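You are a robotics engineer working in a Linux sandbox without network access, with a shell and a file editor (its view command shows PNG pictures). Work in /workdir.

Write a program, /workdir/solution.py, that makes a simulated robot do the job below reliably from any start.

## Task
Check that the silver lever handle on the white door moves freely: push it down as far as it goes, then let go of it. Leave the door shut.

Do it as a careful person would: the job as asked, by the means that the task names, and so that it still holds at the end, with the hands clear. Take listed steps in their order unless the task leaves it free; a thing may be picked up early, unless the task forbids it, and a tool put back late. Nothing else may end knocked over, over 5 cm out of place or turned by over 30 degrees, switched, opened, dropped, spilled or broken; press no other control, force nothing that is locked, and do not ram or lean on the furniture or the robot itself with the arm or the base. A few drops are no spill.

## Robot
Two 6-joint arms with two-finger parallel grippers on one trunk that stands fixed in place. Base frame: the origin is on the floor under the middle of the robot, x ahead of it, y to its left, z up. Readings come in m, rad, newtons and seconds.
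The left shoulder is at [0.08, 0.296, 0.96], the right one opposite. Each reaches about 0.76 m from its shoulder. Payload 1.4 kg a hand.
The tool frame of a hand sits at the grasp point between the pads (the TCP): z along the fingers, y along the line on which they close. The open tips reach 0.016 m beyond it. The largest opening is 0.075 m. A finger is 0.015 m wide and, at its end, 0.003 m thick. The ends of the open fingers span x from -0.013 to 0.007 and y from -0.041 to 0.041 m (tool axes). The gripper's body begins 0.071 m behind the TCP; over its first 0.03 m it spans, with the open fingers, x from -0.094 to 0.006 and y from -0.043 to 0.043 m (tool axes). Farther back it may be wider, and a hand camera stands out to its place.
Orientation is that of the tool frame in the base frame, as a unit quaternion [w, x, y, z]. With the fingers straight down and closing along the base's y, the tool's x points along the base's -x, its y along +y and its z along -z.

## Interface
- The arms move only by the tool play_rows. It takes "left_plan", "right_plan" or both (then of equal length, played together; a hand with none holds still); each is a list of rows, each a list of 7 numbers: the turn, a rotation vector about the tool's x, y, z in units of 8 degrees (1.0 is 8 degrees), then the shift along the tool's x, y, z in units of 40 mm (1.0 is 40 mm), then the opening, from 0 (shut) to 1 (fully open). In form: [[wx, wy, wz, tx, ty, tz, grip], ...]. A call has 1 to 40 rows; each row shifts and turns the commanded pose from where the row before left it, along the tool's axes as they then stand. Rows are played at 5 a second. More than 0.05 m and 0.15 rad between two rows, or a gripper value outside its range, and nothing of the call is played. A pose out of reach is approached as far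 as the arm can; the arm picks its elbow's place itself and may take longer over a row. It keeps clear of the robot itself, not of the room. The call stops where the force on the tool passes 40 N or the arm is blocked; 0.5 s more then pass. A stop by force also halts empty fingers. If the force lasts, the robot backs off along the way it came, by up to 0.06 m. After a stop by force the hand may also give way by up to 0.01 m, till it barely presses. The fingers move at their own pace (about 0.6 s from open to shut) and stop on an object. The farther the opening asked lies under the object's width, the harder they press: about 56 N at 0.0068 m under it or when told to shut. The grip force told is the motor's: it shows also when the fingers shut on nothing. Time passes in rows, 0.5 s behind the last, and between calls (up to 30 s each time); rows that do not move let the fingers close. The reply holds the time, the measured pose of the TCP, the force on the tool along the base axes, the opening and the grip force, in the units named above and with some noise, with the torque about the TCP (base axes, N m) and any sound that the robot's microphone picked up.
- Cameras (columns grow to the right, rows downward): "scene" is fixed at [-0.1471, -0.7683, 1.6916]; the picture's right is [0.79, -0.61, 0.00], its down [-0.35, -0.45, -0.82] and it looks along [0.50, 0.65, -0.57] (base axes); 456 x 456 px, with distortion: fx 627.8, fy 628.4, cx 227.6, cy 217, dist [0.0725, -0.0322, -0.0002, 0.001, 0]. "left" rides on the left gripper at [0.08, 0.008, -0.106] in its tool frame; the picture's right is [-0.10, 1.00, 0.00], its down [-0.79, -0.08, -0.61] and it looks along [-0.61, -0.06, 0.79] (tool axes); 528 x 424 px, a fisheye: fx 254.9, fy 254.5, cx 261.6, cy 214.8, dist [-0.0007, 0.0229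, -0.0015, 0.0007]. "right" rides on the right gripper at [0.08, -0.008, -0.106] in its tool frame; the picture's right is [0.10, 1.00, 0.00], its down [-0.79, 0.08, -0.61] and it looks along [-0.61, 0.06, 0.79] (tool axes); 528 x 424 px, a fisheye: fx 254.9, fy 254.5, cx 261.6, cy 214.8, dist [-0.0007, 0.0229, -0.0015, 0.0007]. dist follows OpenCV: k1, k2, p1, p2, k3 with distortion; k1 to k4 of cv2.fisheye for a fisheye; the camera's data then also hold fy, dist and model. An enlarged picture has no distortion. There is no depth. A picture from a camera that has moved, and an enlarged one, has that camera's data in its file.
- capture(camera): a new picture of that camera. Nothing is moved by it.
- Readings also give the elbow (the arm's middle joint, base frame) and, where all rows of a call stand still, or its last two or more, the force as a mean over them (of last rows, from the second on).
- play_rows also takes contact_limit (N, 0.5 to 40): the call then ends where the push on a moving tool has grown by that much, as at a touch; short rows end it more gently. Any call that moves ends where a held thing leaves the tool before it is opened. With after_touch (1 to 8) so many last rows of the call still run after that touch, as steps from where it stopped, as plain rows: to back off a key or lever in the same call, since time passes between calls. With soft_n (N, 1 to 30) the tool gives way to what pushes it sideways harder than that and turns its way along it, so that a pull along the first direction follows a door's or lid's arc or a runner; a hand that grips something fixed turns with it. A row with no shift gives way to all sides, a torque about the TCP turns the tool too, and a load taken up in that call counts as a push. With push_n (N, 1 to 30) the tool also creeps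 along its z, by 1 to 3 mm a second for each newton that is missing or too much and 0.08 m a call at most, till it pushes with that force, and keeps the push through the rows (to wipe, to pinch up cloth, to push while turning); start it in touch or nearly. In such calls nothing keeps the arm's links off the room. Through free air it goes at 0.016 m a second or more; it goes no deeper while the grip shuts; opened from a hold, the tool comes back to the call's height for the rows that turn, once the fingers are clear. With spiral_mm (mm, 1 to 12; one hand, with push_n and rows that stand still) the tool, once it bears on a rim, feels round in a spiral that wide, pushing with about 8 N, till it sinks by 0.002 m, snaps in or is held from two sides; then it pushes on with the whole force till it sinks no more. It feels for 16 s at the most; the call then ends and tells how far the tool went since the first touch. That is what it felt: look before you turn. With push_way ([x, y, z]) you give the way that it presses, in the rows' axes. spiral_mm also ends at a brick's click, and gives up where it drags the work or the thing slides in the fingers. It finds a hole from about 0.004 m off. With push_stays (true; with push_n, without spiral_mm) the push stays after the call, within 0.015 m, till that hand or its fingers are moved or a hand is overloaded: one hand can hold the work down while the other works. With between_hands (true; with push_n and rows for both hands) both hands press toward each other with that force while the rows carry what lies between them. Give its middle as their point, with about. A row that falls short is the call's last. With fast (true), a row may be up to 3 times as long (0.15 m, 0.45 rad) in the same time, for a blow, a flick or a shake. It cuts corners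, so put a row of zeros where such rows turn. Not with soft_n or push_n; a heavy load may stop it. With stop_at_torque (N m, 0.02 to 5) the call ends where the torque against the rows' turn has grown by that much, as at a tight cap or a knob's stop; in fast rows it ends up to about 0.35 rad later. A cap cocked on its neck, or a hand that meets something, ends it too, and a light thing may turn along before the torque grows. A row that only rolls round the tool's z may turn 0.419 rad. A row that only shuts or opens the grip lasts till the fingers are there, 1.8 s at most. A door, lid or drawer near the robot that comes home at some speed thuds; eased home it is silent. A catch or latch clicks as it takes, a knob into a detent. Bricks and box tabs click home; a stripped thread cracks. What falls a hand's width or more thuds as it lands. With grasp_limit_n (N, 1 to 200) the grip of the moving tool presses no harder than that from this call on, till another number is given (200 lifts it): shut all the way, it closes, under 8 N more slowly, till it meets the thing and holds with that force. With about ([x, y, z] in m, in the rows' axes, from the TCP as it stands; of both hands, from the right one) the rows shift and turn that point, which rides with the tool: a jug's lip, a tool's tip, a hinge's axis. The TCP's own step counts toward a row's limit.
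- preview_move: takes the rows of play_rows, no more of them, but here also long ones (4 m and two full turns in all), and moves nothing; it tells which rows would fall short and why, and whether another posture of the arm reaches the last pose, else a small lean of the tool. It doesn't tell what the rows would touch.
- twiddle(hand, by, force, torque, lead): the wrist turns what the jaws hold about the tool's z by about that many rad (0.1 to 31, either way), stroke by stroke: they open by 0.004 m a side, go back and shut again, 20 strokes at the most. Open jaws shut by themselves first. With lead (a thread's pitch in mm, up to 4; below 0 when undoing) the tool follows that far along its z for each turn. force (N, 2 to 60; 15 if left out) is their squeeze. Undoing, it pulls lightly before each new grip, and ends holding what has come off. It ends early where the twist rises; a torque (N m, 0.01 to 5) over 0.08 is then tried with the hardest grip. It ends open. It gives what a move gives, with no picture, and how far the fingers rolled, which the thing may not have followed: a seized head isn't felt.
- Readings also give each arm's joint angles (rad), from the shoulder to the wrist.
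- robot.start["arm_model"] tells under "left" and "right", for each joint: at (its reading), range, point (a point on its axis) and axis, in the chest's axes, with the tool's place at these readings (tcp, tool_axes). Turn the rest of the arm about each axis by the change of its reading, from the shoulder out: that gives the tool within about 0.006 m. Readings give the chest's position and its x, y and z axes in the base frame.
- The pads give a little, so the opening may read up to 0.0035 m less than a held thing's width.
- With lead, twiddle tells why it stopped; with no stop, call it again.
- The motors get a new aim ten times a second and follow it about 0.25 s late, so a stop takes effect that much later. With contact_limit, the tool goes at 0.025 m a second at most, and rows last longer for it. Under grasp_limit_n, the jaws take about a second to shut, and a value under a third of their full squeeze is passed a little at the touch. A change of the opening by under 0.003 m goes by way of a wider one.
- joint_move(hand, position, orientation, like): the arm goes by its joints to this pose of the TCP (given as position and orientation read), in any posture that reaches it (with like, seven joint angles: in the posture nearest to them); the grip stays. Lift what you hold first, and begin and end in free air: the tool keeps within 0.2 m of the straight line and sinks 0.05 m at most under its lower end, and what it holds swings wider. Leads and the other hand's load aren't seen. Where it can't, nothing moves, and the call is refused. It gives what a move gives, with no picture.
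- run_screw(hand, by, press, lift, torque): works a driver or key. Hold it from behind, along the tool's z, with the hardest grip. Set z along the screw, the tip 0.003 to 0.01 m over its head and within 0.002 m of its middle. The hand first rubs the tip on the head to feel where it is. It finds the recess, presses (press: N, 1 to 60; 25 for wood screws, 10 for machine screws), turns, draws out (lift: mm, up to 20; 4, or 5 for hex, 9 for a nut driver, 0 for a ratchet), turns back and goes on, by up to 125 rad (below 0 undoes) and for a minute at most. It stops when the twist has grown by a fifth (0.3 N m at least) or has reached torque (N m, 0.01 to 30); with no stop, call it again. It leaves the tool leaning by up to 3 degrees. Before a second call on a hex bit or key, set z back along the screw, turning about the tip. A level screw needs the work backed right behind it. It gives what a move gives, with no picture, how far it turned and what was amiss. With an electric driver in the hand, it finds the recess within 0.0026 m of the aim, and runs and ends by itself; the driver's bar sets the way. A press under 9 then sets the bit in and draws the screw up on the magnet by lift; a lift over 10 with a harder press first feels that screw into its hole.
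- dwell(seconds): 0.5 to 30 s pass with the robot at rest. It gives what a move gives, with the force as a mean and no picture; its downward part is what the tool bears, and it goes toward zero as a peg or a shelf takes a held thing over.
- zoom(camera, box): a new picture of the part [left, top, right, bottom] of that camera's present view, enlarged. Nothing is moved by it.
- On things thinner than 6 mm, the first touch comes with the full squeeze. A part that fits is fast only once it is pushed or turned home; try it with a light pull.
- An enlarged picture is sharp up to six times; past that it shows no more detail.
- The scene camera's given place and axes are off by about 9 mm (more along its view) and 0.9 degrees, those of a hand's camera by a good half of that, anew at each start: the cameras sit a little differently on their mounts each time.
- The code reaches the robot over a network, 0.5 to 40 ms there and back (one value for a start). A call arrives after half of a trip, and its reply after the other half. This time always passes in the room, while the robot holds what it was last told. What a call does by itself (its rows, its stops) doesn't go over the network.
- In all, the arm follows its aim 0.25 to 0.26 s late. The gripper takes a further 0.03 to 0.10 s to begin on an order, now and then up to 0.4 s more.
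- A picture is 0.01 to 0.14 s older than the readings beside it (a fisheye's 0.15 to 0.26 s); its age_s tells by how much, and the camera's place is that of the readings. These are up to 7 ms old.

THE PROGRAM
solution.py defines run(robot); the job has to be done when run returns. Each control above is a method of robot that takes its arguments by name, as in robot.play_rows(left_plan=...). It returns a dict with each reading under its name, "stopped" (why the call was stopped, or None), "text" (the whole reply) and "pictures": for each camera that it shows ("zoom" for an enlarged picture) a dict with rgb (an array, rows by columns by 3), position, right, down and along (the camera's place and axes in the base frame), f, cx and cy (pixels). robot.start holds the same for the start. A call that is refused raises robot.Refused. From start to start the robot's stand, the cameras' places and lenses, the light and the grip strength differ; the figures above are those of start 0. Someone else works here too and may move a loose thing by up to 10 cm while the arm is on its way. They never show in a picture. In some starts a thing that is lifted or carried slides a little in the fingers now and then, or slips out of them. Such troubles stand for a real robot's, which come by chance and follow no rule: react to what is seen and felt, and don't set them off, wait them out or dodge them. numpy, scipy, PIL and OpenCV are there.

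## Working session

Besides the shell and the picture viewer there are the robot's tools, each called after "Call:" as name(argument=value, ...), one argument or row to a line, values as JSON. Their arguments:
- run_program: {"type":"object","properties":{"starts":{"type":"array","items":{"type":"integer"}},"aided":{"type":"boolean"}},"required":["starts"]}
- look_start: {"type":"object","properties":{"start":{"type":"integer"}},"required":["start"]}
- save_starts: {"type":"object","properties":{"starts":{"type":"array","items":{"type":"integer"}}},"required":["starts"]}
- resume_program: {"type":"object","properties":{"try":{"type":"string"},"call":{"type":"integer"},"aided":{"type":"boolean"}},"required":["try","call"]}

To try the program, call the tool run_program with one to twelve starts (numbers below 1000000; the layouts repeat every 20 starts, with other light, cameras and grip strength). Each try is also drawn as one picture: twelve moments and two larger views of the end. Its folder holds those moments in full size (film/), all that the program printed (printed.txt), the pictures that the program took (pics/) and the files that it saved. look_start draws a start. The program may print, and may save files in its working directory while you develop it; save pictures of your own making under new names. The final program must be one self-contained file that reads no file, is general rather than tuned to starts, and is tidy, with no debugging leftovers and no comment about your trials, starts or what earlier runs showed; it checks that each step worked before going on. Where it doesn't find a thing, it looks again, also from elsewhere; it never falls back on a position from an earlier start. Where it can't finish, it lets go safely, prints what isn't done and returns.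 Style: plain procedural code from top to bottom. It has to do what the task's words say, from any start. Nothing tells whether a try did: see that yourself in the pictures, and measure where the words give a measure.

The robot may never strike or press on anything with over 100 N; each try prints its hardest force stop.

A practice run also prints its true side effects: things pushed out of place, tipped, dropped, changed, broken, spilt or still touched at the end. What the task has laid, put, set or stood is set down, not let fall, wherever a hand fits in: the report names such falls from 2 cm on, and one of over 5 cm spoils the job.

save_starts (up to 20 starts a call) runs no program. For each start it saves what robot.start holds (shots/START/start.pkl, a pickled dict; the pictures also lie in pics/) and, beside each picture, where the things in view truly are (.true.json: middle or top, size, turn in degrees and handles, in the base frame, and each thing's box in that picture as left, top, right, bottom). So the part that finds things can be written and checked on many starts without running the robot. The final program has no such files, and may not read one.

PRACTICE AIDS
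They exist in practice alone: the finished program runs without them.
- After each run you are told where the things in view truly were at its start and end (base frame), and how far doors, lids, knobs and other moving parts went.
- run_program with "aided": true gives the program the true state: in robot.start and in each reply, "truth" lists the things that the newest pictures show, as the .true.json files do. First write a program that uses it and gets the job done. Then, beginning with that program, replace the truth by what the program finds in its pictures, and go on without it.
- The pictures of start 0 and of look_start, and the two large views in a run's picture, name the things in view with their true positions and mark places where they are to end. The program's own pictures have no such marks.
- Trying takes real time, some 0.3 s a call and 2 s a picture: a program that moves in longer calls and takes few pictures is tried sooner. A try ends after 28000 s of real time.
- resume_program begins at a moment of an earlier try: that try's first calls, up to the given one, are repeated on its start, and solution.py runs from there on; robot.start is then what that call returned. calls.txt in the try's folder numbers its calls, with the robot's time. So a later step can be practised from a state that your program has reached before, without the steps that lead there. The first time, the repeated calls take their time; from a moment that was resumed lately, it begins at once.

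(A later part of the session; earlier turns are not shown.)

Call:
run_program(
  starts=[2012,2033,2054,2075,2096,2117,2138,2159,31400,31421,31442,31463],
)

```text
start 2012: the program ran to its end; ended at 85 s after 53 calls; force stops 0; side effects: none; picture: runs/023_start2012/film.png
truly, at the start (base frame, m): door lever middle [0.746, 0.125, 1.021], turned to -0.0 degrees (shut 0.0, open 40.0); door middle [0.542, 0.33, 0.999], turned to 0.0 degrees (shut 0.0, open 100.0)
truly, at the end (base frame, m): door lever middle [0.746, 0.125, 1.021], turned to -0.0 degrees (shut 0.0, open 40.0); door middle [0.542, 0.33, 0.999], turned to 0.0 degrees (shut 0.0, open 100.0)
truly, parts that move: door lever turns from 0 (shut) to 40 (open) degrees: -0 at the start, -0 to 40 on the way, -0 at the end; door turns from 0 (shut) to 100 (open) degrees: 0 at the start, 0 to 0 on the way, 0 at the end; light switch rocker turns from -7 (shut) to 7 (open) degrees: 7 at the start, 7 to 7 on the way, 7 at the end
The lever went down to its stop, at about 39 degrees.
Done: the lever moves freely and is back up; the door is shut.

start 2033: the program ran to its end; ended at 89 s after 54 calls; force stops 0; side effects: none; picture: runs/023_start2033/film.png
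truly, at the start (base frame, m): door lever middle [0.71, 0.09, 1.021], turned to -0.0 degrees (shut 0.0, open 40.0); door middle [0.506, 0.294, 0.999], turned to -0.0 degrees (shut 0.0, open 100.0)
truly, at the end (base frame, m): door lever middle [0.71, 0.09, 1.021], turned to -0.0 degrees (shut 0.0, open 40.0); door middle [0.506, 0.294, 0.999], turned to 0.0 degrees (shut 0.0, open 100.0)
truly, parts that move: door lever turns from 0 (shut) to 40 (open) degrees: -0 at the start, -0 to 40 on the way, -0 at the end; door turns from 0 (shut) to 100 (open) degrees: -0 at the start, -0 to -0 on the way, 0 at the end; light switch rocker turns from -7 (shut) to 7 (open) degrees: 7 at the start, 7 to 7 on the way, 7 at the end
The lever went down to its stop, at about 39 degrees.
Done: the lever moves freely and is back up; the door is shut.

start 2054: the program ran to its end; ended at 91 s after 56 calls; force stops 0; side effects: none; picture: runs/023_start2054/film.png
truly, at the start (base frame, m): door lever middle [0.746, 0.125, 1.021], turned to -0.0 degrees (shut 0.0, open 40.0); door middle [0.542, 0.33, 0.999], turned to 0.0 degrees (shut 0.0, open 100.0)
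truly, at the end (base frame, m): door lever middle [0.746, 0.125, 1.021], turned to -0.0 degrees (shut 0.0, open 40.0); door middle [0.542, 0.33, 0.999], turned to 0.0 degrees (shut 0.0, open 100.0)
truly, parts that move: door lever turns from 0 (shut) to 40 (open) degrees: -0 at the start, -0 to 40 on the way, -0 at the end; door turns from 0 (shut) to 100 (open) degrees: 0 at the start, 0 to 0 on the way, 0 at the end; light switch rocker turns from -7 (shut) to 7 (open) degrees: 7 at the start, 7 to 7 on the way, 7 at the end
The lever went down to its stop, at about 39 degrees.
Done: the lever moves freely and is back up; the door is shut.

start 2075: the program ran to its end; ended at 88 s after 52 calls; force stops 0; side effects: none; picture: runs/023_start2075/film.png
truly, at the start (base frame, m): door lever middle [0.71, 0.09, 1.021], turned to -0.0 degrees (shut 0.0, open 40.0); door middle [0.506, 0.294, 0.999], turned to -0.0 degrees (shut 0.0, open 100.0)
truly, at the end (base frame, m): door lever middle [0.71, 0.09, 1.021], turned to -0.0 degrees (shut 0.0, open 40.0); door middle [0.506, 0.294, 0.999], turned to -0.0 degrees (shut 0.0, open 100.0)
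truly, parts that move: door lever turns from 0 (shut) to 40 (open) degrees: -0 at the start, -0 to 40 on the way, -0 at the end; door turns from 0 (shut) to 100 (open) degrees: -0 at the start, -0 to -0 on the way, -0 at the end; light switch rocker turns from -7 (shut) to 7 (open) degrees: 7 at the start, 7 to 7 on the way, 7 at the end
The lever went down to its stop, at about 39 degrees.
Done: the lever moves freely and is back up; the door is shut.

start 2096: the program ran to its end; ended at 88 s after 55 calls; force stops 0; side effects: none; picture: runs/023_start2096/film.png
truly, at the start (base frame, m): door lever middle [0.746, 0.125, 1.021], turned to -0.0 degrees (shut 0.0, open 40.0); door middle [0.542, 0.33, 0.999], turned to 0.0 degrees (shut 0.0, open 100.0)
truly, at the end (base frame, m): door lever middle [0.746, 0.125, 1.021], turned to -0.0 degrees (shut 0.0, open 40.0); door middle [0.542, 0.33, 0.999], turned to 0.0 degrees (shut 0.0, open 100.0)
truly, parts that move: door lever turns from 0 (shut) to 40 (open) degrees: -0 at the start, -0 to 40 on the way, -0 at the end; door turns from 0 (shut) to 100 (open) degrees: 0 at the start, 0 to 0 on the way, 0 at the end; light switch rocker turns from -7 (shut) to 7 (open) degrees: 7 at the start, 7 to 7 on the way, 7 at the end
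The lever went down to its stop, at about 39 degrees.
Done: the lever moves freely and is back up; the door is shut.

start 2117: the program ran to its end; ended at 86 s after 52 calls; force stops 0; side effects: none; picture: runs/023_start2117/film.png
truly, at the start (base frame, m): door lever middle [0.71, 0.09, 1.021], turned to -0.0 degrees (shut 0.0, open 40.0); door middle [0.506, 0.294, 0.999], turned to 0.0 degrees (shut 0.0, open 100.0)
truly, at the end (base frame, m): door lever middle [0.71, 0.09, 1.021], turned to -0.0 degrees (shut 0.0, open 40.0); door middle [0.506, 0.294, 0.999], turned to 0.0 degrees (shut 0.0, open 100.0)
truly, parts that move: door lever turns from 0 (shut) to 40 (open) degrees: -0 at the start, -0 to 40 on the way, -0 at the end; door turns from 0 (shut) to 100 (open) degrees: 0 at the start, 0 to 0 on the way, 0 at the end; light switch rocker turns from -7 (shut) to 7 (open) degrees: 7 at the start, 7 to 7 on the way, 7 at the end
The lever went down to its stop, at about 39 degrees.
Done: the lever moves freely and is back up; the door is shut.

start 2138: the program ran to its end; ended at 90 s after 55 calls; force stops 0; side effects: none; picture: runs/023_start2138/film.png
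truly, at the start (base frame, m): door lever middle [0.746, 0.125, 1.021], turned to -0.0 degrees (shut 0.0, open 40.0); door middle [0.542, 0.33, 0.999], turned to 0.0 degrees (shut 0.0, open 100.0)
truly, at the end (base frame, m): door lever middle [0.746, 0.125, 1.021], turned to -0.0 degrees (shut 0.0, open 40.0); door middle [0.542, 0.33, 0.999], turned to 0.0 degrees (shut 0.0, open 100.0)
truly, parts that move: door lever turns from 0 (shut) to 40 (open) degrees: -0 at the start, -0 to 40 on the way, -0 at the end; door turns from 0 (shut) to 100 (open) degrees: 0 at the start, 0 to 0 on the way, 0 at the end; light switch rocker turns from -7 (shut) to 7 (open) degrees: 7 at the start, 7 to 7 on the way, 7 at the end
The lever went down to its stop, at about 39 degrees.
Done: the lever moves freely and is back up; the door is shut.

start 2159: the program ran to its end; ended at 89 s after 55 calls; force stops 0; side effects: none; picture: runs/023_start2159/film.png
truly, at the start (base frame, m): door lever middle [0.71, 0.09, 1.021], turned to -0.0 degrees (shut 0.0, open 40.0); door middle [0.506, 0.294, 0.999], turned to 0.0 degrees (shut 0.0, open 100.0)
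truly, at the end (base frame, m): door lever middle [0.71, 0.09, 1.021], turned to -0.0 degrees (shut 0.0, open 40.0); door middle [0.506, 0.294, 0.999], turned to 0.0 degrees (shut 0.0, open 100.0)
truly, parts that move: door lever turns from 0 (shut) to 40 (open) degrees: -0 at the start, -0 to 40 on the way, -0 at the end; door turns from 0 (shut) to 100 (open) degrees: 0 at the start, 0 to 0 on the way, 0 at the end; light switch rocker turns from -7 (shut) to 7 (open) degrees: 7 at the start, 7 to 7 on the way, 7 at the end
The lever went down to its stop, at about 41 degrees.
Done: the lever moves freely and is back up; the door is shut.

start 31400: the program ran to its end; ended at 88 s after 53 calls; force stops 0; side effects: none; picture: runs/023_start31400/film.png
truly, at the start (base frame, m): door lever middle [0.675, 0.125, 1.021], turned to -0.0 degrees (shut 0.0, open 40.0); door middle [0.471, 0.33, 0.999], turned to 0.0 degrees (shut 0.0, open 100.0)
truly, at the end (base frame, m): door lever middle [0.675, 0.125, 1.021], turned to -0.0 degrees (shut 0.0, open 40.0); door middle [0.471, 0.33, 0.999], turned to 0.0 degrees (shut 0.0, open 100.0)
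truly, parts that move: door lever turns from 0 (shut) to 40 (open) degrees: -0 at the start, -0 to 40 on the way, -0 at the end; door turns from 0 (shut) to 100 (open) degrees: 0 at the start, 0 to 0 on the way, 0 at the end; light switch rocker turns from -7 (shut) to 7 (open) degrees: 7 at the start, 7 to 7 on the way, 7 at the end
The lever went down to its stop, at about 40 degrees.
Done: the lever moves freely and is back up; the door is shut.

start 31421: the program ran to its end; ended at 91 s after 57 calls; force stops 0; side effects: none; picture: runs/023_start31421/film.png
truly, at the start (base frame, m): door lever middle [0.746, 0.125, 1.021], turned to -0.0 degrees (shut 0.0, open 40.0); door middle [0.542, 0.33, 0.999], turned to 0.0 degrees (shut 0.0, open 100.0)
truly, at the end (base frame, m): door lever middle [0.746, 0.125, 1.021], turned to -0.0 degrees (shut 0.0, open 40.0); door middle [0.542, 0.33, 0.999], turned to 0.0 degrees (shut 0.0, open 100.0)
truly, parts that move: door lever turns from 0 (shut) to 40 (open) degrees: -0 at the start, -0 to 40 on the way, -0 at the end; door turns from 0 (shut) to 100 (open) degrees: 0 at the start, 0 to 0 on the way, 0 at the end; light switch rocker turns from -7 (shut) to 7 (open) degrees: 7 at the start, 7 to 7 on the way, 7 at the end
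The lever went down to its stop, at about 40 degrees.
Done: the lever moves freely and is back up; the door is shut.

start 31442: the program ran to its end; ended at 90 s after 55 calls; force stops 0; side effects: none; picture: runs/023_start31442/film.png
truly, at the start (base frame, m): door lever middle [0.71, 0.09, 1.021], turned to -0.0 degrees (shut 0.0, open 40.0); door middle [0.506, 0.294, 0.999], turned to 0.0 degrees (shut 0.0, open 100.0)
truly, at the end (base frame, m): door lever middle [0.71, 0.09, 1.021], turned to -0.0 degrees (shut 0.0, open 40.0); door middle [0.506, 0.294, 0.999], turned to 0.0 degrees (shut 0.0, open 100.0)
truly, parts that move: door lever turns from 0 (shut) to 40 (open) degrees: -0 at the start, -0 to 40 on the way, -0 at the end; door turns from 0 (shut) to 100 (open) degrees: 0 at the start, 0 to 0 on the way, 0 at the end; light switch rocker turns from -7 (shut) to 7 (open) degrees: 7 at the start, 7 to 7 on the way, 7 at the end
The lever went down to its stop, at about 41 degrees.
Done: the lever moves freely and is back up; the door is shut.

start 31463: the program ran to its end; ended at 90 s after 55 calls; force stops 0; side effects: none; picture: runs/023_start31463/film.png
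truly, at the start (base frame, m): door lever middle [0.675, 0.125, 1.021], turned to -0.0 degrees (shut 0.0, open 40.0); door middle [0.471, 0.33, 0.999], turned to 0.0 degrees (shut 0.0, open 100.0)
truly, at the end (base frame, m): door lever middle [0.675, 0.125, 1.021], turned to -0.0 degrees (shut 0.0, open 40.0); door middle [0.471, 0.33, 0.999], turned to 0.0 degrees (shut 0.0, open 100.0)
truly, parts that move: door lever turns from 0 (shut) to 40 (open) degrees: -0 at the start, -0 to 40 on the way, -0 at the end; door turns from 0 (shut) to 100 (open) degrees: 0 at the start, 0 to 0 on the way, 0 at the end; light switch rocker turns from -7 (shut) to 7 (open) degrees: 7 at the start, 7 to 7 on the way, 7 at the end
The lever went down to its stop, at about 40 degrees.
Done: the lever moves freely and is back up; the door is shut.
```

Call:
run_program(
  starts=[50004,50005,50006,50007,50008,50009,50010,50011,777012,777015,777018,777019],
)

```text
start 50004: the program ran to its end; ended at 91 s after 55 calls; force stops 0; side effects: none; picture: runs/024_start50004/film.png
truly, at the start (base frame, m): door lever middle [0.746, 0.125, 1.021], turned to -0.0 degrees (shut 0.0, open 40.0); door middle [0.542, 0.33, 0.999], turned to 0.0 degrees (shut 0.0, open 100.0)
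truly, at the end (base frame, m): door lever middle [0.746, 0.125, 1.021], turned to -0.0 degrees (shut 0.0, open 40.0); door middle [0.542, 0.33, 0.999], turned to 0.0 degrees (shut 0.0, open 100.0)
truly, parts that move: door lever turns from 0 (shut) to 40 (open) degrees: -0 at the start, -0 to 40 on the way, -0 at the end; door turns from 0 (shut) to 100 (open) degrees: 0 at the start, 0 to 0 on the way, 0 at the end; light switch rocker turns from -7 (shut) to 7 (open) degrees: 7 at the start, 7 to 7 on the way, 7 at the end
The lever went down to its stop, at about 40 degrees.
Done: the lever moves freely and is back up; the door is shut.

start 50005: the program ran to its end; ended at 94 s after 61 calls; force stops 0; side effects: none; picture: runs/024_start50005/film.png
truly, at the start (base frame, m): door lever middle [0.71, 0.09, 1.021], turned to -0.0 degrees (shut 0.0, open 40.0); door middle [0.506, 0.294, 0.999], turned to 0.0 degrees (shut 0.0, open 100.0)
truly, at the end (base frame, m): door lever middle [0.71, 0.09, 1.021], turned to -0.0 degrees (shut 0.0, open 40.0); door middle [0.506, 0.294, 0.999], turned to -0.0 degrees (shut 0.0, open 100.0)
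truly, parts that move: door lever turns from 0 (shut) to 40 (open) degrees: -0 at the start, -0 to 40 on the way, -0 at the end; door turns from 0 (shut) to 100 (open) degrees: 0 at the start, 0 to 0 on the way, -0 at the end; light switch rocker turns from -7 (shut) to 7 (open) degrees: 7 at the start, 7 to 7 on the way, 7 at the end
The lever went down to its stop, at about 39 degrees.
Done: the lever moves freely and is back up; the door is shut.

start 50006: the program ran to its end; ended at 94 s after 55 calls; force stops 0; side effects: none; picture: runs/024_start50006/film.png
truly, at the start (base frame, m): door lever middle [0.675, 0.125, 1.021], turned to -0.0 degrees (shut 0.0, open 40.0); door middle [0.471, 0.33, 0.999], turned to 0.0 degrees (shut 0.0, open 100.0)
truly, at the end (base frame, m): door lever middle [0.675, 0.125, 1.021], turned to -0.0 degrees (shut 0.0, open 40.0); door middle [0.471, 0.33, 0.999], turned to 0.0 degrees (shut 0.0, open 100.0)
truly, parts that move: door lever turns from 0 (shut) to 40 (open) degrees: -0 at the start, -0 to 40 on the way, -0 at the end; door turns from 0 (shut) to 100 (open) degrees: 0 at the start, 0 to 0 on the way, 0 at the end; light switch rocker turns from -7 (shut) to 7 (open) degrees: 7 at the start, 7 to 7 on the way, 7 at the end
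The lever went down to its stop, at about 40 degrees.
Done: the lever moves freely and is back up; the door is shut.

start 50007: the program ran to its end; ended at 90 s after 55 calls; force stops 0; side effects: none; picture: runs/024_start50007/film.png
truly, at the start (base frame, m): door lever middle [0.746, 0.125, 1.021], turned to -0.0 degrees (shut 0.0, open 40.0); door middle [0.542, 0.33, 0.999], turned to 0.0 degrees (shut 0.0, open 100.0)
truly, at the end (base frame, m): door lever middle [0.746, 0.125, 1.021], turned to -0.0 degrees (shut 0.0, open 40.0); door middle [0.542, 0.33, 0.999], turned to 0.0 degrees (shut 0.0, open 100.0)
truly, parts that move: door lever turns from 0 (shut) to 40 (open) degrees: -0 at the start, -0 to 40 on the way, -0 at the end; door turns from 0 (shut) to 100 (open) degrees: 0 at the start, 0 to 0 on the way, 0 at the end; light switch rocker turns from -7 (shut) to 7 (open) degrees: 7 at the start, 7 to 7 on the way, 7 at the end
The lever went down to its stop, at about 41 degrees.
Done: the lever moves freely and is back up; the door is shut.

start 50008: the program ran to its end; ended at 91 s after 56 calls; force stops 0; side effects: none; picture: runs/024_start50008/film.png
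truly, at the start (base frame, m): door lever middle [0.71, 0.09, 1.021], turned to -0.0 degrees (shut 0.0, open 40.0); door middle [0.506, 0.294, 0.999], turned to 0.0 degrees (shut 0.0, open 100.0)
truly, at the end (base frame, m): door lever middle [0.71, 0.09, 1.021], turned to -0.0 degrees (shut 0.0, open 40.0); door middle [0.506, 0.294, 0.999], turned to 0.0 degrees (shut 0.0, open 100.0)
truly, parts that move: door lever turns from 0 (shut) to 40 (open) degrees: -0 at the start, -0 to 40 on the way, -0 at the end; door turns from 0 (shut) to 100 (open) degrees: 0 at the start, 0 to 0 on the way, 0 at the end; light switch rocker turns from -7 (shut) to 7 (open) degrees: 7 at the start, 7 to 7 on the way, 7 at the end
The lever went down to its stop, at about 39 degrees.
Done: the lever moves freely and is back up; the door is shut.

start 50009: the program ran to its end; ended at 88 s after 54 calls; force stops 0; side effects: none; picture: runs/024_start50009/film.png
truly, at the start (base frame, m): door lever middle [0.675, 0.125, 1.021], turned to -0.0 degrees (shut 0.0, open 40.0); door middle [0.471, 0.33, 0.999], turned to 0.0 degrees (shut 0.0, open 100.0)
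truly, at the end (base frame, m): door lever middle [0.675, 0.125, 1.021], turned to -0.0 degrees (shut 0.0, open 40.0); door middle [0.471, 0.33, 0.999], turned to 0.0 degrees (shut 0.0, open 100.0)
truly, parts that move: door lever turns from 0 (shut) to 40 (open) degrees: -0 at the start, -0 to 40 on the way, -0 at the end; door turns from 0 (shut) to 100 (open) degrees: 0 at the start, 0 to 0 on the way, 0 at the end; light switch rocker turns from -7 (shut) to 7 (open) degrees: 7 at the start, 7 to 7 on the way, 7 at the end
The lever went down to its stop, at about 40 degrees.
Done: the lever moves freely and is back up; the door is shut.

start 50010: the program ran to its end; ended at 88 s after 54 calls; force stops 0; side effects: none; picture: runs/024_start50010/film.png
truly, at the start (base frame, m): door lever middle [0.746, 0.125, 1.021], turned to -0.0 degrees (shut 0.0, open 40.0); door middle [0.542, 0.33, 0.999], turned to 0.0 degrees (shut 0.0, open 100.0)
truly, at the end (base frame, m): door lever middle [0.746, 0.125, 1.021], turned to -0.0 degrees (shut 0.0, open 40.0); door middle [0.542, 0.33, 0.999], turned to 0.0 degrees (shut 0.0, open 100.0)
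truly, parts that move: door lever turns from 0 (shut) to 40 (open) degrees: -0 at the start, -0 to 40 on the way, -0 at the end; door turns from 0 (shut) to 100 (open) degrees: 0 at the start, 0 to 0 on the way, 0 at the end; light switch rocker turns from -7 (shut) to 7 (open) degrees: 7 at the start, 7 to 7 on the way, 7 at the end
The lever went down to its stop, at about 39 degrees.
Done: the lever moves freely and is back up; the door is shut.

start 50011: the program ran to its end; ended at 87 s after 52 calls; force stops 0; side effects: none; picture: runs/024_start50011/film.png
truly, at the start (base frame, m): door lever middle [0.71, 0.09, 1.021], turned to -0.0 degrees (shut 0.0, open 40.0); door middle [0.506, 0.294, 0.999], turned to 0.0 degrees (shut 0.0, open 100.0)
truly, at the end (base frame, m): door lever middle [0.71, 0.09, 1.021], turned to -0.0 degrees (shut 0.0, open 40.0); door middle [0.506, 0.294, 0.999], turned to -0.0 degrees (shut 0.0, open 100.0)
truly, parts that move: door lever turns from 0 (shut) to 40 (open) degrees: -0 at the start, -0 to 40 on the way, -0 at the end; door turns from 0 (shut) to 100 (open) degrees: 0 at the start, 0 to 0 on the way, -0 at the end; light switch rocker turns from -7 (shut) to 7 (open) degrees: 7 at the start, 7 to 7 on the way, 7 at the end
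The lever went down to its stop, at about 39 degrees.
Done: the lever moves freely and is back up; the door is shut.

start 777012: the program ran to its end; ended at 81 s after 50 calls; force stops 0; side effects: none; picture: runs/024_start777012/film.png
truly, at the start (base frame, m): door lever middle [0.746, 0.125, 1.021], turned to -0.0 degrees (shut 0.0, open 40.0); door middle [0.542, 0.33, 0.999], turned to 0.0 degrees (shut 0.0, open 100.0)
truly, at the end (base frame, m): door lever middle [0.746, 0.125, 1.021], turned to -0.0 degrees (shut 0.0, open 40.0); door middle [0.542, 0.33, 0.999], turned to 0.0 degrees (shut 0.0, open 100.0)
truly, parts that move: door lever turns from 0 (shut) to 40 (open) degrees: -0 at the start, -0 to 40 on the way, -0 at the end; door turns from 0 (shut) to 100 (open) degrees: 0 at the start, 0 to 0 on the way, 0 at the end; light switch rocker turns from -7 (shut) to 7 (open) degrees: 7 at the start, 7 to 7 on the way, 7 at the end
The lever went down to its stop, at about 39 degrees.
Done: the lever moves freely and is back up; the door is shut.

start 777015: the program ran to its end; ended at 88 s after 53 calls; force stops 0; side effects: none; picture: runs/024_start777015/film.png
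truly, at the start (base frame, m): door lever middle [0.71, 0.09, 1.021], turned to -0.0 degrees (shut 0.0, open 40.0); door middle [0.506, 0.294, 0.999], turned to -0.0 degrees (shut 0.0, open 100.0)
truly, at the end (base frame, m): door lever middle [0.71, 0.09, 1.021], turned to -0.0 degrees (shut 0.0, open 40.0); door middle [0.506, 0.294, 0.999], turned to -0.0 degrees (shut 0.0, open 100.0)
truly, parts that move: door lever turns from 0 (shut) to 40 (open) degrees: -0 at the start, -0 to 40 on the way, -0 at the end; door turns from 0 (shut) to 100 (open) degrees: -0 at the start, -0 to -0 on the way, -0 at the end; light switch rocker turns from -7 (shut) to 7 (open) degrees: 7 at the start, 7 to 7 on the way, 7 at the end
The lever went down to its stop, at about 39 degrees.
Done: the lever moves freely and is back up; the door is shut.

start 777018: the program ran to its end; ended at 90 s after 54 calls; force stops 0; side effects: none; picture: runs/024_start777018/film.png
truly, at the start (base frame, m): door lever middle [0.746, 0.125, 1.021], turned to -0.0 degrees (shut 0.0, open 40.0); door middle [0.542, 0.33, 0.999], turned to 0.0 degrees (shut 0.0, open 100.0)
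truly, at the end (base frame, m): door lever middle [0.746, 0.125, 1.021], turned to -0.0 degrees (shut 0.0, open 40.0); door middle [0.542, 0.329, 0.999], turned to 0.0 degrees (shut 0.0, open 100.0)
truly, parts that move: door lever turns from 0 (shut) to 40 (open) degrees: -0 at the start, -0 to 40 on the way, -0 at the end; door turns from 0 (shut) to 100 (open) degrees: 0 at the start, 0 to 0 on the way, 0 at the end; light switch rocker turns from -7 (shut) to 7 (open) degrees: 7 at the start, 7 to 7 on the way, 7 at the end
The lever went down to its stop, at about 39 degrees.
Done: the lever moves freely and is back up; the door is shut.

start 777019: the program ran to its end; ended at 86 s after 52 calls; force stops 0; side effects: none; picture: runs/024_start777019/film.png
truly, at the start (base frame, m): door lever middle [0.71, 0.09, 1.021], turned to -0.0 degrees (shut 0.0, open 40.0); door middle [0.506, 0.294, 0.999], turned to 0.0 degrees (shut 0.0, open 100.0)
truly, at the end (base frame, m): door lever middle [0.71, 0.09, 1.021], turned to -0.0 degrees (shut 0.0, open 40.0); door middle [0.506, 0.294, 0.999], turned to 0.0 degrees (shut 0.0, open 100.0)
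truly, parts that move: door lever turns from 0 (shut) to 40 (open) degrees: -0 at the start, -0 to 40 on the way, -0 at the end; door turns from 0 (shut) to 100 (open) degrees: 0 at the start, 0 to 0 on the way, 0 at the end; light switch rocker turns from -7 (shut) to 7 (open) degrees: 7 at the start, 7 to 7 on the way, 7 at the end
The lever went down to its stop, at about 39 degrees.
Done: the lever moves freely and is back up; the door is shut.
```

Call:
run_program(
  starts=[123456,234567,345678,456789,567890,678901,789012,890123,901234,998877,424243,60606],
)

```text
start 123456: the program ran to its end; ended at 89 s after 54 calls; force stops 0; side effects: none; picture: runs/025_start123456/film.png
truly, at the start (base frame, m): door lever middle [0.746, 0.125, 1.021], turned to -0.0 degrees (shut 0.0, open 40.0); door middle [0.542, 0.33, 0.999], turned to 0.0 degrees (shut 0.0, open 100.0)
truly, at the end (base frame, m): door lever middle [0.746, 0.125, 1.021], turned to -0.0 degrees (shut 0.0, open 40.0); door middle [0.542, 0.33, 0.999], turned to 0.0 degrees (shut 0.0, open 100.0)
truly, parts that move: door lever turns from 0 (shut) to 40 (open) degrees: -0 at the start, -0 to 40 on the way, -0 at the end; door turns from 0 (shut) to 100 (open) degrees: 0 at the start, 0 to 0 on the way, 0 at the end; light switch rocker turns from -7 (shut) to 7 (open) degrees: 7 at the start, 7 to 7 on the way, 7 at the end
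The lever went down to its stop, at about 40 degrees.
Done: the lever moves freely and is back up; the door is shut.

start 234567: the program ran to its end; ended at 87 s after 53 calls; force stops 0; side effects: none; picture: runs/025_start234567/film.png
truly, at the start (base frame, m): door lever middle [0.746, 0.125, 1.021], turned to -0.0 degrees (shut 0.0, open 40.0); door middle [0.542, 0.33, 0.999], turned to 0.0 degrees (shut 0.0, open 100.0)
truly, at the end (base frame, m): door lever middle [0.746, 0.125, 1.021], turned to -0.0 degrees (shut 0.0, open 40.0); door middle [0.542, 0.33, 0.999], turned to 0.0 degrees (shut 0.0, open 100.0)
truly, parts that move: door lever turns from 0 (shut) to 40 (open) degrees: -0 at the start, -0 to 40 on the way, -0 at the end; door turns from 0 (shut) to 100 (open) degrees: 0 at the start, 0 to 0 on the way, 0 at the end; light switch rocker turns from -7 (shut) to 7 (open) degrees: 7 at the start, 7 to 7 on the way, 7 at the end
The lever went down to its stop, at about 38 degrees.
Done: the lever moves freely and is back up; the door is shut.

start 345678: the program ran to its end; ended at 90 s after 55 calls; force stops 0; side effects: none; picture: runs/025_start345678/film.png
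truly, at the start (base frame, m): door lever middle [0.746, 0.125, 1.021], turned to -0.0 degrees (shut 0.0, open 40.0); door middle [0.542, 0.33, 0.999], turned to 0.0 degrees (shut 0.0, open 100.0)
truly, at the end (base frame, m): door lever middle [0.746, 0.125, 1.021], turned to -0.0 degrees (shut 0.0, open 40.0); door middle [0.542, 0.33, 0.999], turned to 0.0 degrees (shut 0.0, open 100.0)
truly, parts that move: door lever turns from 0 (shut) to 40 (open) degrees: -0 at the start, -0 to 40 on the way, -0 at the end; door turns from 0 (shut) to 100 (open) degrees: 0 at the start, 0 to 0 on the way, 0 at the end; light switch rocker turns from -7 (shut) to 7 (open) degrees: 7 at the start, 7 to 7 on the way, 7 at the end
The lever went down to its stop, at about 40 degrees.
Done: the lever moves freely and is back up; the door is shut.

start 456789: the program ran to its end; ended at 90 s after 55 calls; force stops 0; side effects: none; picture: runs/025_start456789/film.png
truly, at the start (base frame, m): door lever middle [0.675, 0.125, 1.021], turned to -0.0 degrees (shut 0.0, open 40.0); door middle [0.471, 0.33, 0.999], turned to 0.0 degrees (shut 0.0, open 100.0)
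truly, at the end (base frame, m): door lever middle [0.675, 0.125, 1.021], turned to -0.0 degrees (shut 0.0, open 40.0); door middle [0.471, 0.33, 0.999], turned to 0.0 degrees (shut 0.0, open 100.0)
truly, parts that move: door lever turns from 0 (shut) to 40 (open) degrees: -0 at the start, -0 to 40 on the way, -0 at the end; door turns from 0 (shut) to 100 (open) degrees: 0 at the start, 0 to 0 on the way, 0 at the end; light switch rocker turns from -7 (shut) to 7 (open) degrees: 7 at the start, 7 to 7 on the way, 7 at the end
The lever went down to its stop, at about 40 degrees.
Done: the lever moves freely and is back up; the door is shut.

start 567890: the program ran to its end; ended at 89 s after 54 calls; force stops 0; side effects: none; picture: runs/025_start567890/film.png
truly, at the start (base frame, m): door lever middle [0.746, 0.125, 1.021], turned to -0.0 degrees (shut 0.0, open 40.0); door middle [0.542, 0.33, 0.999], turned to 0.0 degrees (shut 0.0, open 100.0)
truly, at the end (base frame, m): door lever middle [0.746, 0.125, 1.021], turned to -0.0 degrees (shut 0.0, open 40.0); door middle [0.542, 0.33, 0.999], turned to 0.0 degrees (shut 0.0, open 100.0)
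truly, parts that move: door lever turns from 0 (shut) to 40 (open) degrees: -0 at the start, -0 to 40 on the way, -0 at the end; door turns from 0 (shut) to 100 (open) degrees: 0 at the start, 0 to 0 on the way, 0 at the end; light switch rocker turns from -7 (shut) to 7 (open) degrees: 7 at the start, 7 to 7 on the way, 7 at the end
The lever went down to its stop, at about 41 degrees.
Done: the lever moves freely and is back up; the door is shut.

start 678901: the program ran to its end; ended at 90 s after 55 calls; force stops 0; side effects: none; picture: runs/025_start678901/film.png
truly, at the start (base frame, m): door lever middle [0.746, 0.125, 1.021], turned to -0.0 degrees (shut 0.0, open 40.0); door middle [0.542, 0.33, 0.999], turned to 0.0 degrees (shut 0.0, open 100.0)
truly, at the end (base frame, m): door lever middle [0.746, 0.125, 1.021], turned to -0.0 degrees (shut 0.0, open 40.0); door middle [0.542, 0.33, 0.999], turned to 0.0 degrees (shut 0.0, open 100.0)
truly, parts that move: door lever turns from 0 (shut) to 40 (open) degrees: -0 at the start, -0 to 40 on the way, -0 at the end; door turns from 0 (shut) to 100 (open) degrees: 0 at the start, 0 to 0 on the way, 0 at the end; light switch rocker turns from -7 (shut) to 7 (open) degrees: 7 at the start, 7 to 7 on the way, 7 at the end
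The lever went down to its stop, at about 39 degrees.
Done: the lever moves freely and is back up; the door is shut.

start 789012: the program ran to its end; ended at 88 s after 55 calls; force stops 0; side effects: none; picture: runs/025_start789012/film.png
truly, at the start (base frame, m): door lever middle [0.746, 0.125, 1.021], turned to -0.0 degrees (shut 0.0, open 40.0); door middle [0.542, 0.33, 0.999], turned to 0.0 degrees (shut 0.0, open 100.0)
truly, at the end (base frame, m): door lever middle [0.746, 0.125, 1.021], turned to -0.0 degrees (shut 0.0, open 40.0); door middle [0.542, 0.33, 0.999], turned to 0.0 degrees (shut 0.0, open 100.0)
truly, parts that move: door lever turns from 0 (shut) to 40 (open) degrees: -0 at the start, -0 to 40 on the way, -0 at the end; door turns from 0 (shut) to 100 (open) degrees: 0 at the start, 0 to 0 on the way, 0 at the end; light switch rocker turns from -7 (shut) to 7 (open) degrees: 7 at the start, 7 to 7 on the way, 7 at the end
The lever went down to its stop, at about 39 degrees.
Done: the lever moves freely and is back up; the door is shut.

start 890123: the program ran to its end; ended at 90 s after 55 calls; force stops 0; side effects: none; picture: runs/025_start890123/film.png
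truly, at the start (base frame, m): door lever middle [0.675, 0.125, 1.021], turned to -0.0 degrees (shut 0.0, open 40.0); door middle [0.471, 0.33, 0.999], turned to 0.0 degrees (shut 0.0, open 100.0)
truly, at the end (base frame, m): door lever middle [0.675, 0.125, 1.021], turned to -0.0 degrees (shut 0.0, open 40.0); door middle [0.471, 0.33, 0.999], turned to 0.0 degrees (shut 0.0, open 100.0)
truly, parts that move: door lever turns from 0 (shut) to 40 (open) degrees: -0 at the start, -0 to 40 on the way, -0 at the end; door turns from 0 (shut) to 100 (open) degrees: 0 at the start, 0 to 0 on the way, 0 at the end; light switch rocker turns from -7 (shut) to 7 (open) degrees: 7 at the start, 7 to 7 on the way, 7 at the end
The lever went down to its stop, at about 40 degrees.
Done: the lever moves freely and is back up; the door is shut.

start 901234: the program ran to its end; ended at 90 s after 56 calls; force stops 0; side effects: none; picture: runs/025_start901234/film.png
truly, at the start (base frame, m): door lever middle [0.746, 0.125, 1.021], turned to -0.0 degrees (shut 0.0, open 40.0); door middle [0.542, 0.33, 0.999], turned to 0.0 degrees (shut 0.0, open 100.0)
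truly, at the end (base frame, m): door lever middle [0.746, 0.125, 1.021], turned to -0.0 degrees (shut 0.0, open 40.0); door middle [0.542, 0.33, 0.999], turned to 0.0 degrees (shut 0.0, open 100.0)
truly, parts that move: door lever turns from 0 (shut) to 40 (open) degrees: -0 at the start, -0 to 40 on the way, -0 at the end; door turns from 0 (shut) to 100 (open) degrees: 0 at the start, 0 to 0 on the way, 0 at the end; light switch rocker turns from -7 (shut) to 7 (open) degrees: 7 at the start, 7 to 7 on the way, 7 at the end
The lever went down to its stop, at about 39 degrees.
Done: the lever moves freely and is back up; the door is shut.

start 998877: the program ran to its end; ended at 90 s after 54 calls; force stops 0; side effects: none; picture: runs/025_start998877/film.png
truly, at the start (base frame, m): door lever middle [0.71, 0.09, 1.021], turned to -0.0 degrees (shut 0.0, open 40.0); door middle [0.506, 0.294, 0.999], turned to 0.0 degrees (shut 0.0, open 100.0)
truly, at the end (base frame, m): door lever middle [0.71, 0.09, 1.021], turned to -0.0 degrees (shut 0.0, open 40.0); door middle [0.506, 0.294, 0.999], turned to 0.0 degrees (shut 0.0, open 100.0)
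truly, parts that move: door lever turns from 0 (shut) to 40 (open) degrees: -0 at the start, -0 to 40 on the way, -0 at the end; door turns from 0 (shut) to 100 (open) degrees: 0 at the start, 0 to 0 on the way, 0 at the end; light switch rocker turns from -7 (shut) to 7 (open) degrees: 7 at the start, 7 to 7 on the way, 7 at the end
The lever went down to its stop, at about 39 degrees.
Done: the lever moves freely and is back up; the door is shut.

start 424243: the program ran to its end; ended at 88 s after 54 calls; force stops 0; side effects: none; picture: runs/025_start424243/film.png
truly, at the start (base frame, m): door lever middle [0.675, 0.125, 1.021], turned to -0.0 degrees (shut 0.0, open 40.0); door middle [0.471, 0.33, 0.999], turned to 0.0 degrees (shut 0.0, open 100.0)
truly, at the end (base frame, m): door lever middle [0.675, 0.125, 1.021], turned to -0.0 degrees (shut 0.0, open 40.0); door middle [0.471, 0.33, 0.999], turned to 0.0 degrees (shut 0.0, open 100.0)
truly, parts that move: door lever turns from 0 (shut) to 40 (open) degrees: -0 at the start, -0 to 40 on the way, -0 at the end; door turns from 0 (shut) to 100 (open) degrees: 0 at the start, 0 to 0 on the way, 0 at the end; light switch rocker turns from -7 (shut) to 7 (open) degrees: 7 at the start, 7 to 7 on the way, 7 at the end
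The lever went down to its stop, at about 39 degrees.
Done: the lever moves freely and is back up; the door is shut.

start 60606: the program ran to its end; ended at 92 s after 57 calls; force stops 0; side effects: none; picture: runs/025_start60606/film.png
truly, at the start (base frame, m): door lever middle [0.675, 0.125, 1.021], turned to -0.0 degrees (shut 0.0, open 40.0); door middle [0.471, 0.33, 0.999], turned to 0.0 degrees (shut 0.0, open 100.0)
truly, at the end (base frame, m): door lever middle [0.675, 0.125, 1.021], turned to -0.0 degrees (shut 0.0, open 40.0); door middle [0.471, 0.33, 0.999], turned to 0.0 degrees (shut 0.0, open 100.0)
truly, parts that move: door lever turns from 0 (shut) to 40 (open) degrees: -0 at the start, -0 to 40 on the way, -0 at the end; door turns from 0 (shut) to 100 (open) degrees: 0 at the start, 0 to 0 on the way, 0 at the end; light switch rocker turns from -7 (shut) to 7 (open) degrees: 7 at the start, 7 to 7 on the way, 7 at the end
The lever went down to its stop, at about 39 degrees.
Done: the lever moves freely and is back up; the door is shut.
```

```bash
cd /workdir && md5sum solution.py dev/sol.py && ls runs/025_start60606 && head -5 runs/025_start60606/calls.txt | cut -c1-250; echo; echo "tries:"; ls -d runs/02[345]_start* | wc -l; echo "with joint_move (only follows a stopped move):"; grep -l joint_move runs/02[345]_start*/calls.txt; echo "stop words:"; grep -il -E "blocked|stopped" runs/02[345]_start*/calls.txt; echo "dwell:"; grep -l dwell runs/02[345]_start*/calls.txt; echo "printed:"; cat runs/02[345]_start*/printed.txt | sort | uniq -c
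```

```text
15e6fec5a11fb09206c2a1015a869b2c  solution.py
15e6fec5a11fb09206c2a1015a869b2c  dev/sol.py
calls.txt
film
film.png
pics
printed.txt
solution.py
1 0.0 s capture
2 4.3 s capture
3 4.7 s zoom
4 6.2 s dwell
5 6.3 s capture

tries:
36
with joint_move (only follows a stopped move):
runs/023_start2012/calls.txt
runs/024_start777012/calls.txt
stop words:
dwell:
runs/023_start31421/calls.txt
runs/024_start50005/calls.txt
runs/025_start60606/calls.txt
printed:
     36 Done: the lever moves freely and is back up; the door is shut.
      1 The lever went down to its stop, at about 38 degrees.
     21 The lever went down to its stop, at about 39 degrees.
     10 The lever went down to its stop, at about 40 degrees.
      4 The lever went down to its stop, at about 41 degrees.
```

View /workdir/runs/025_start60606/film.png

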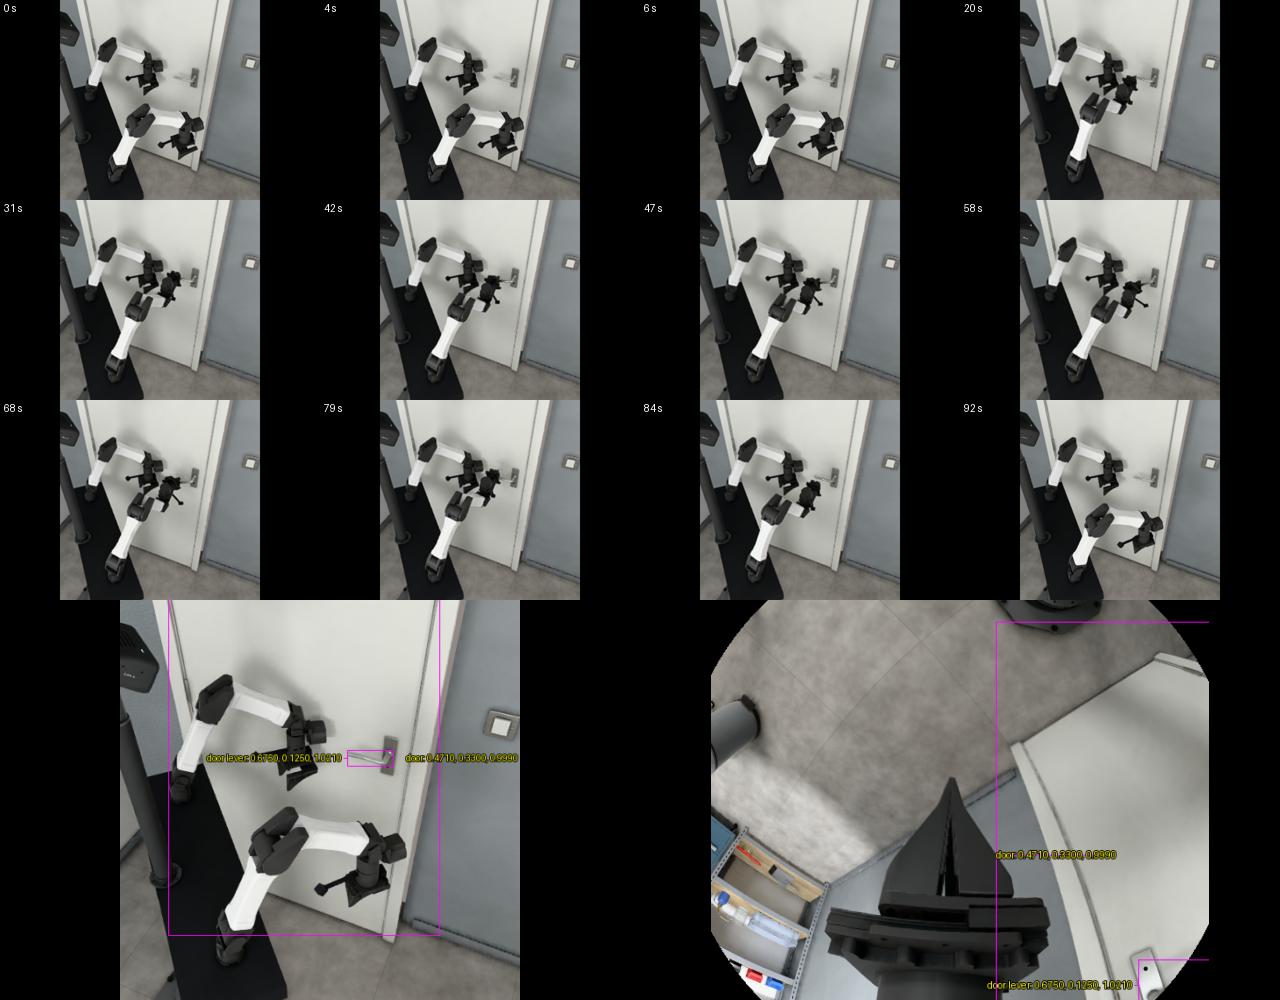

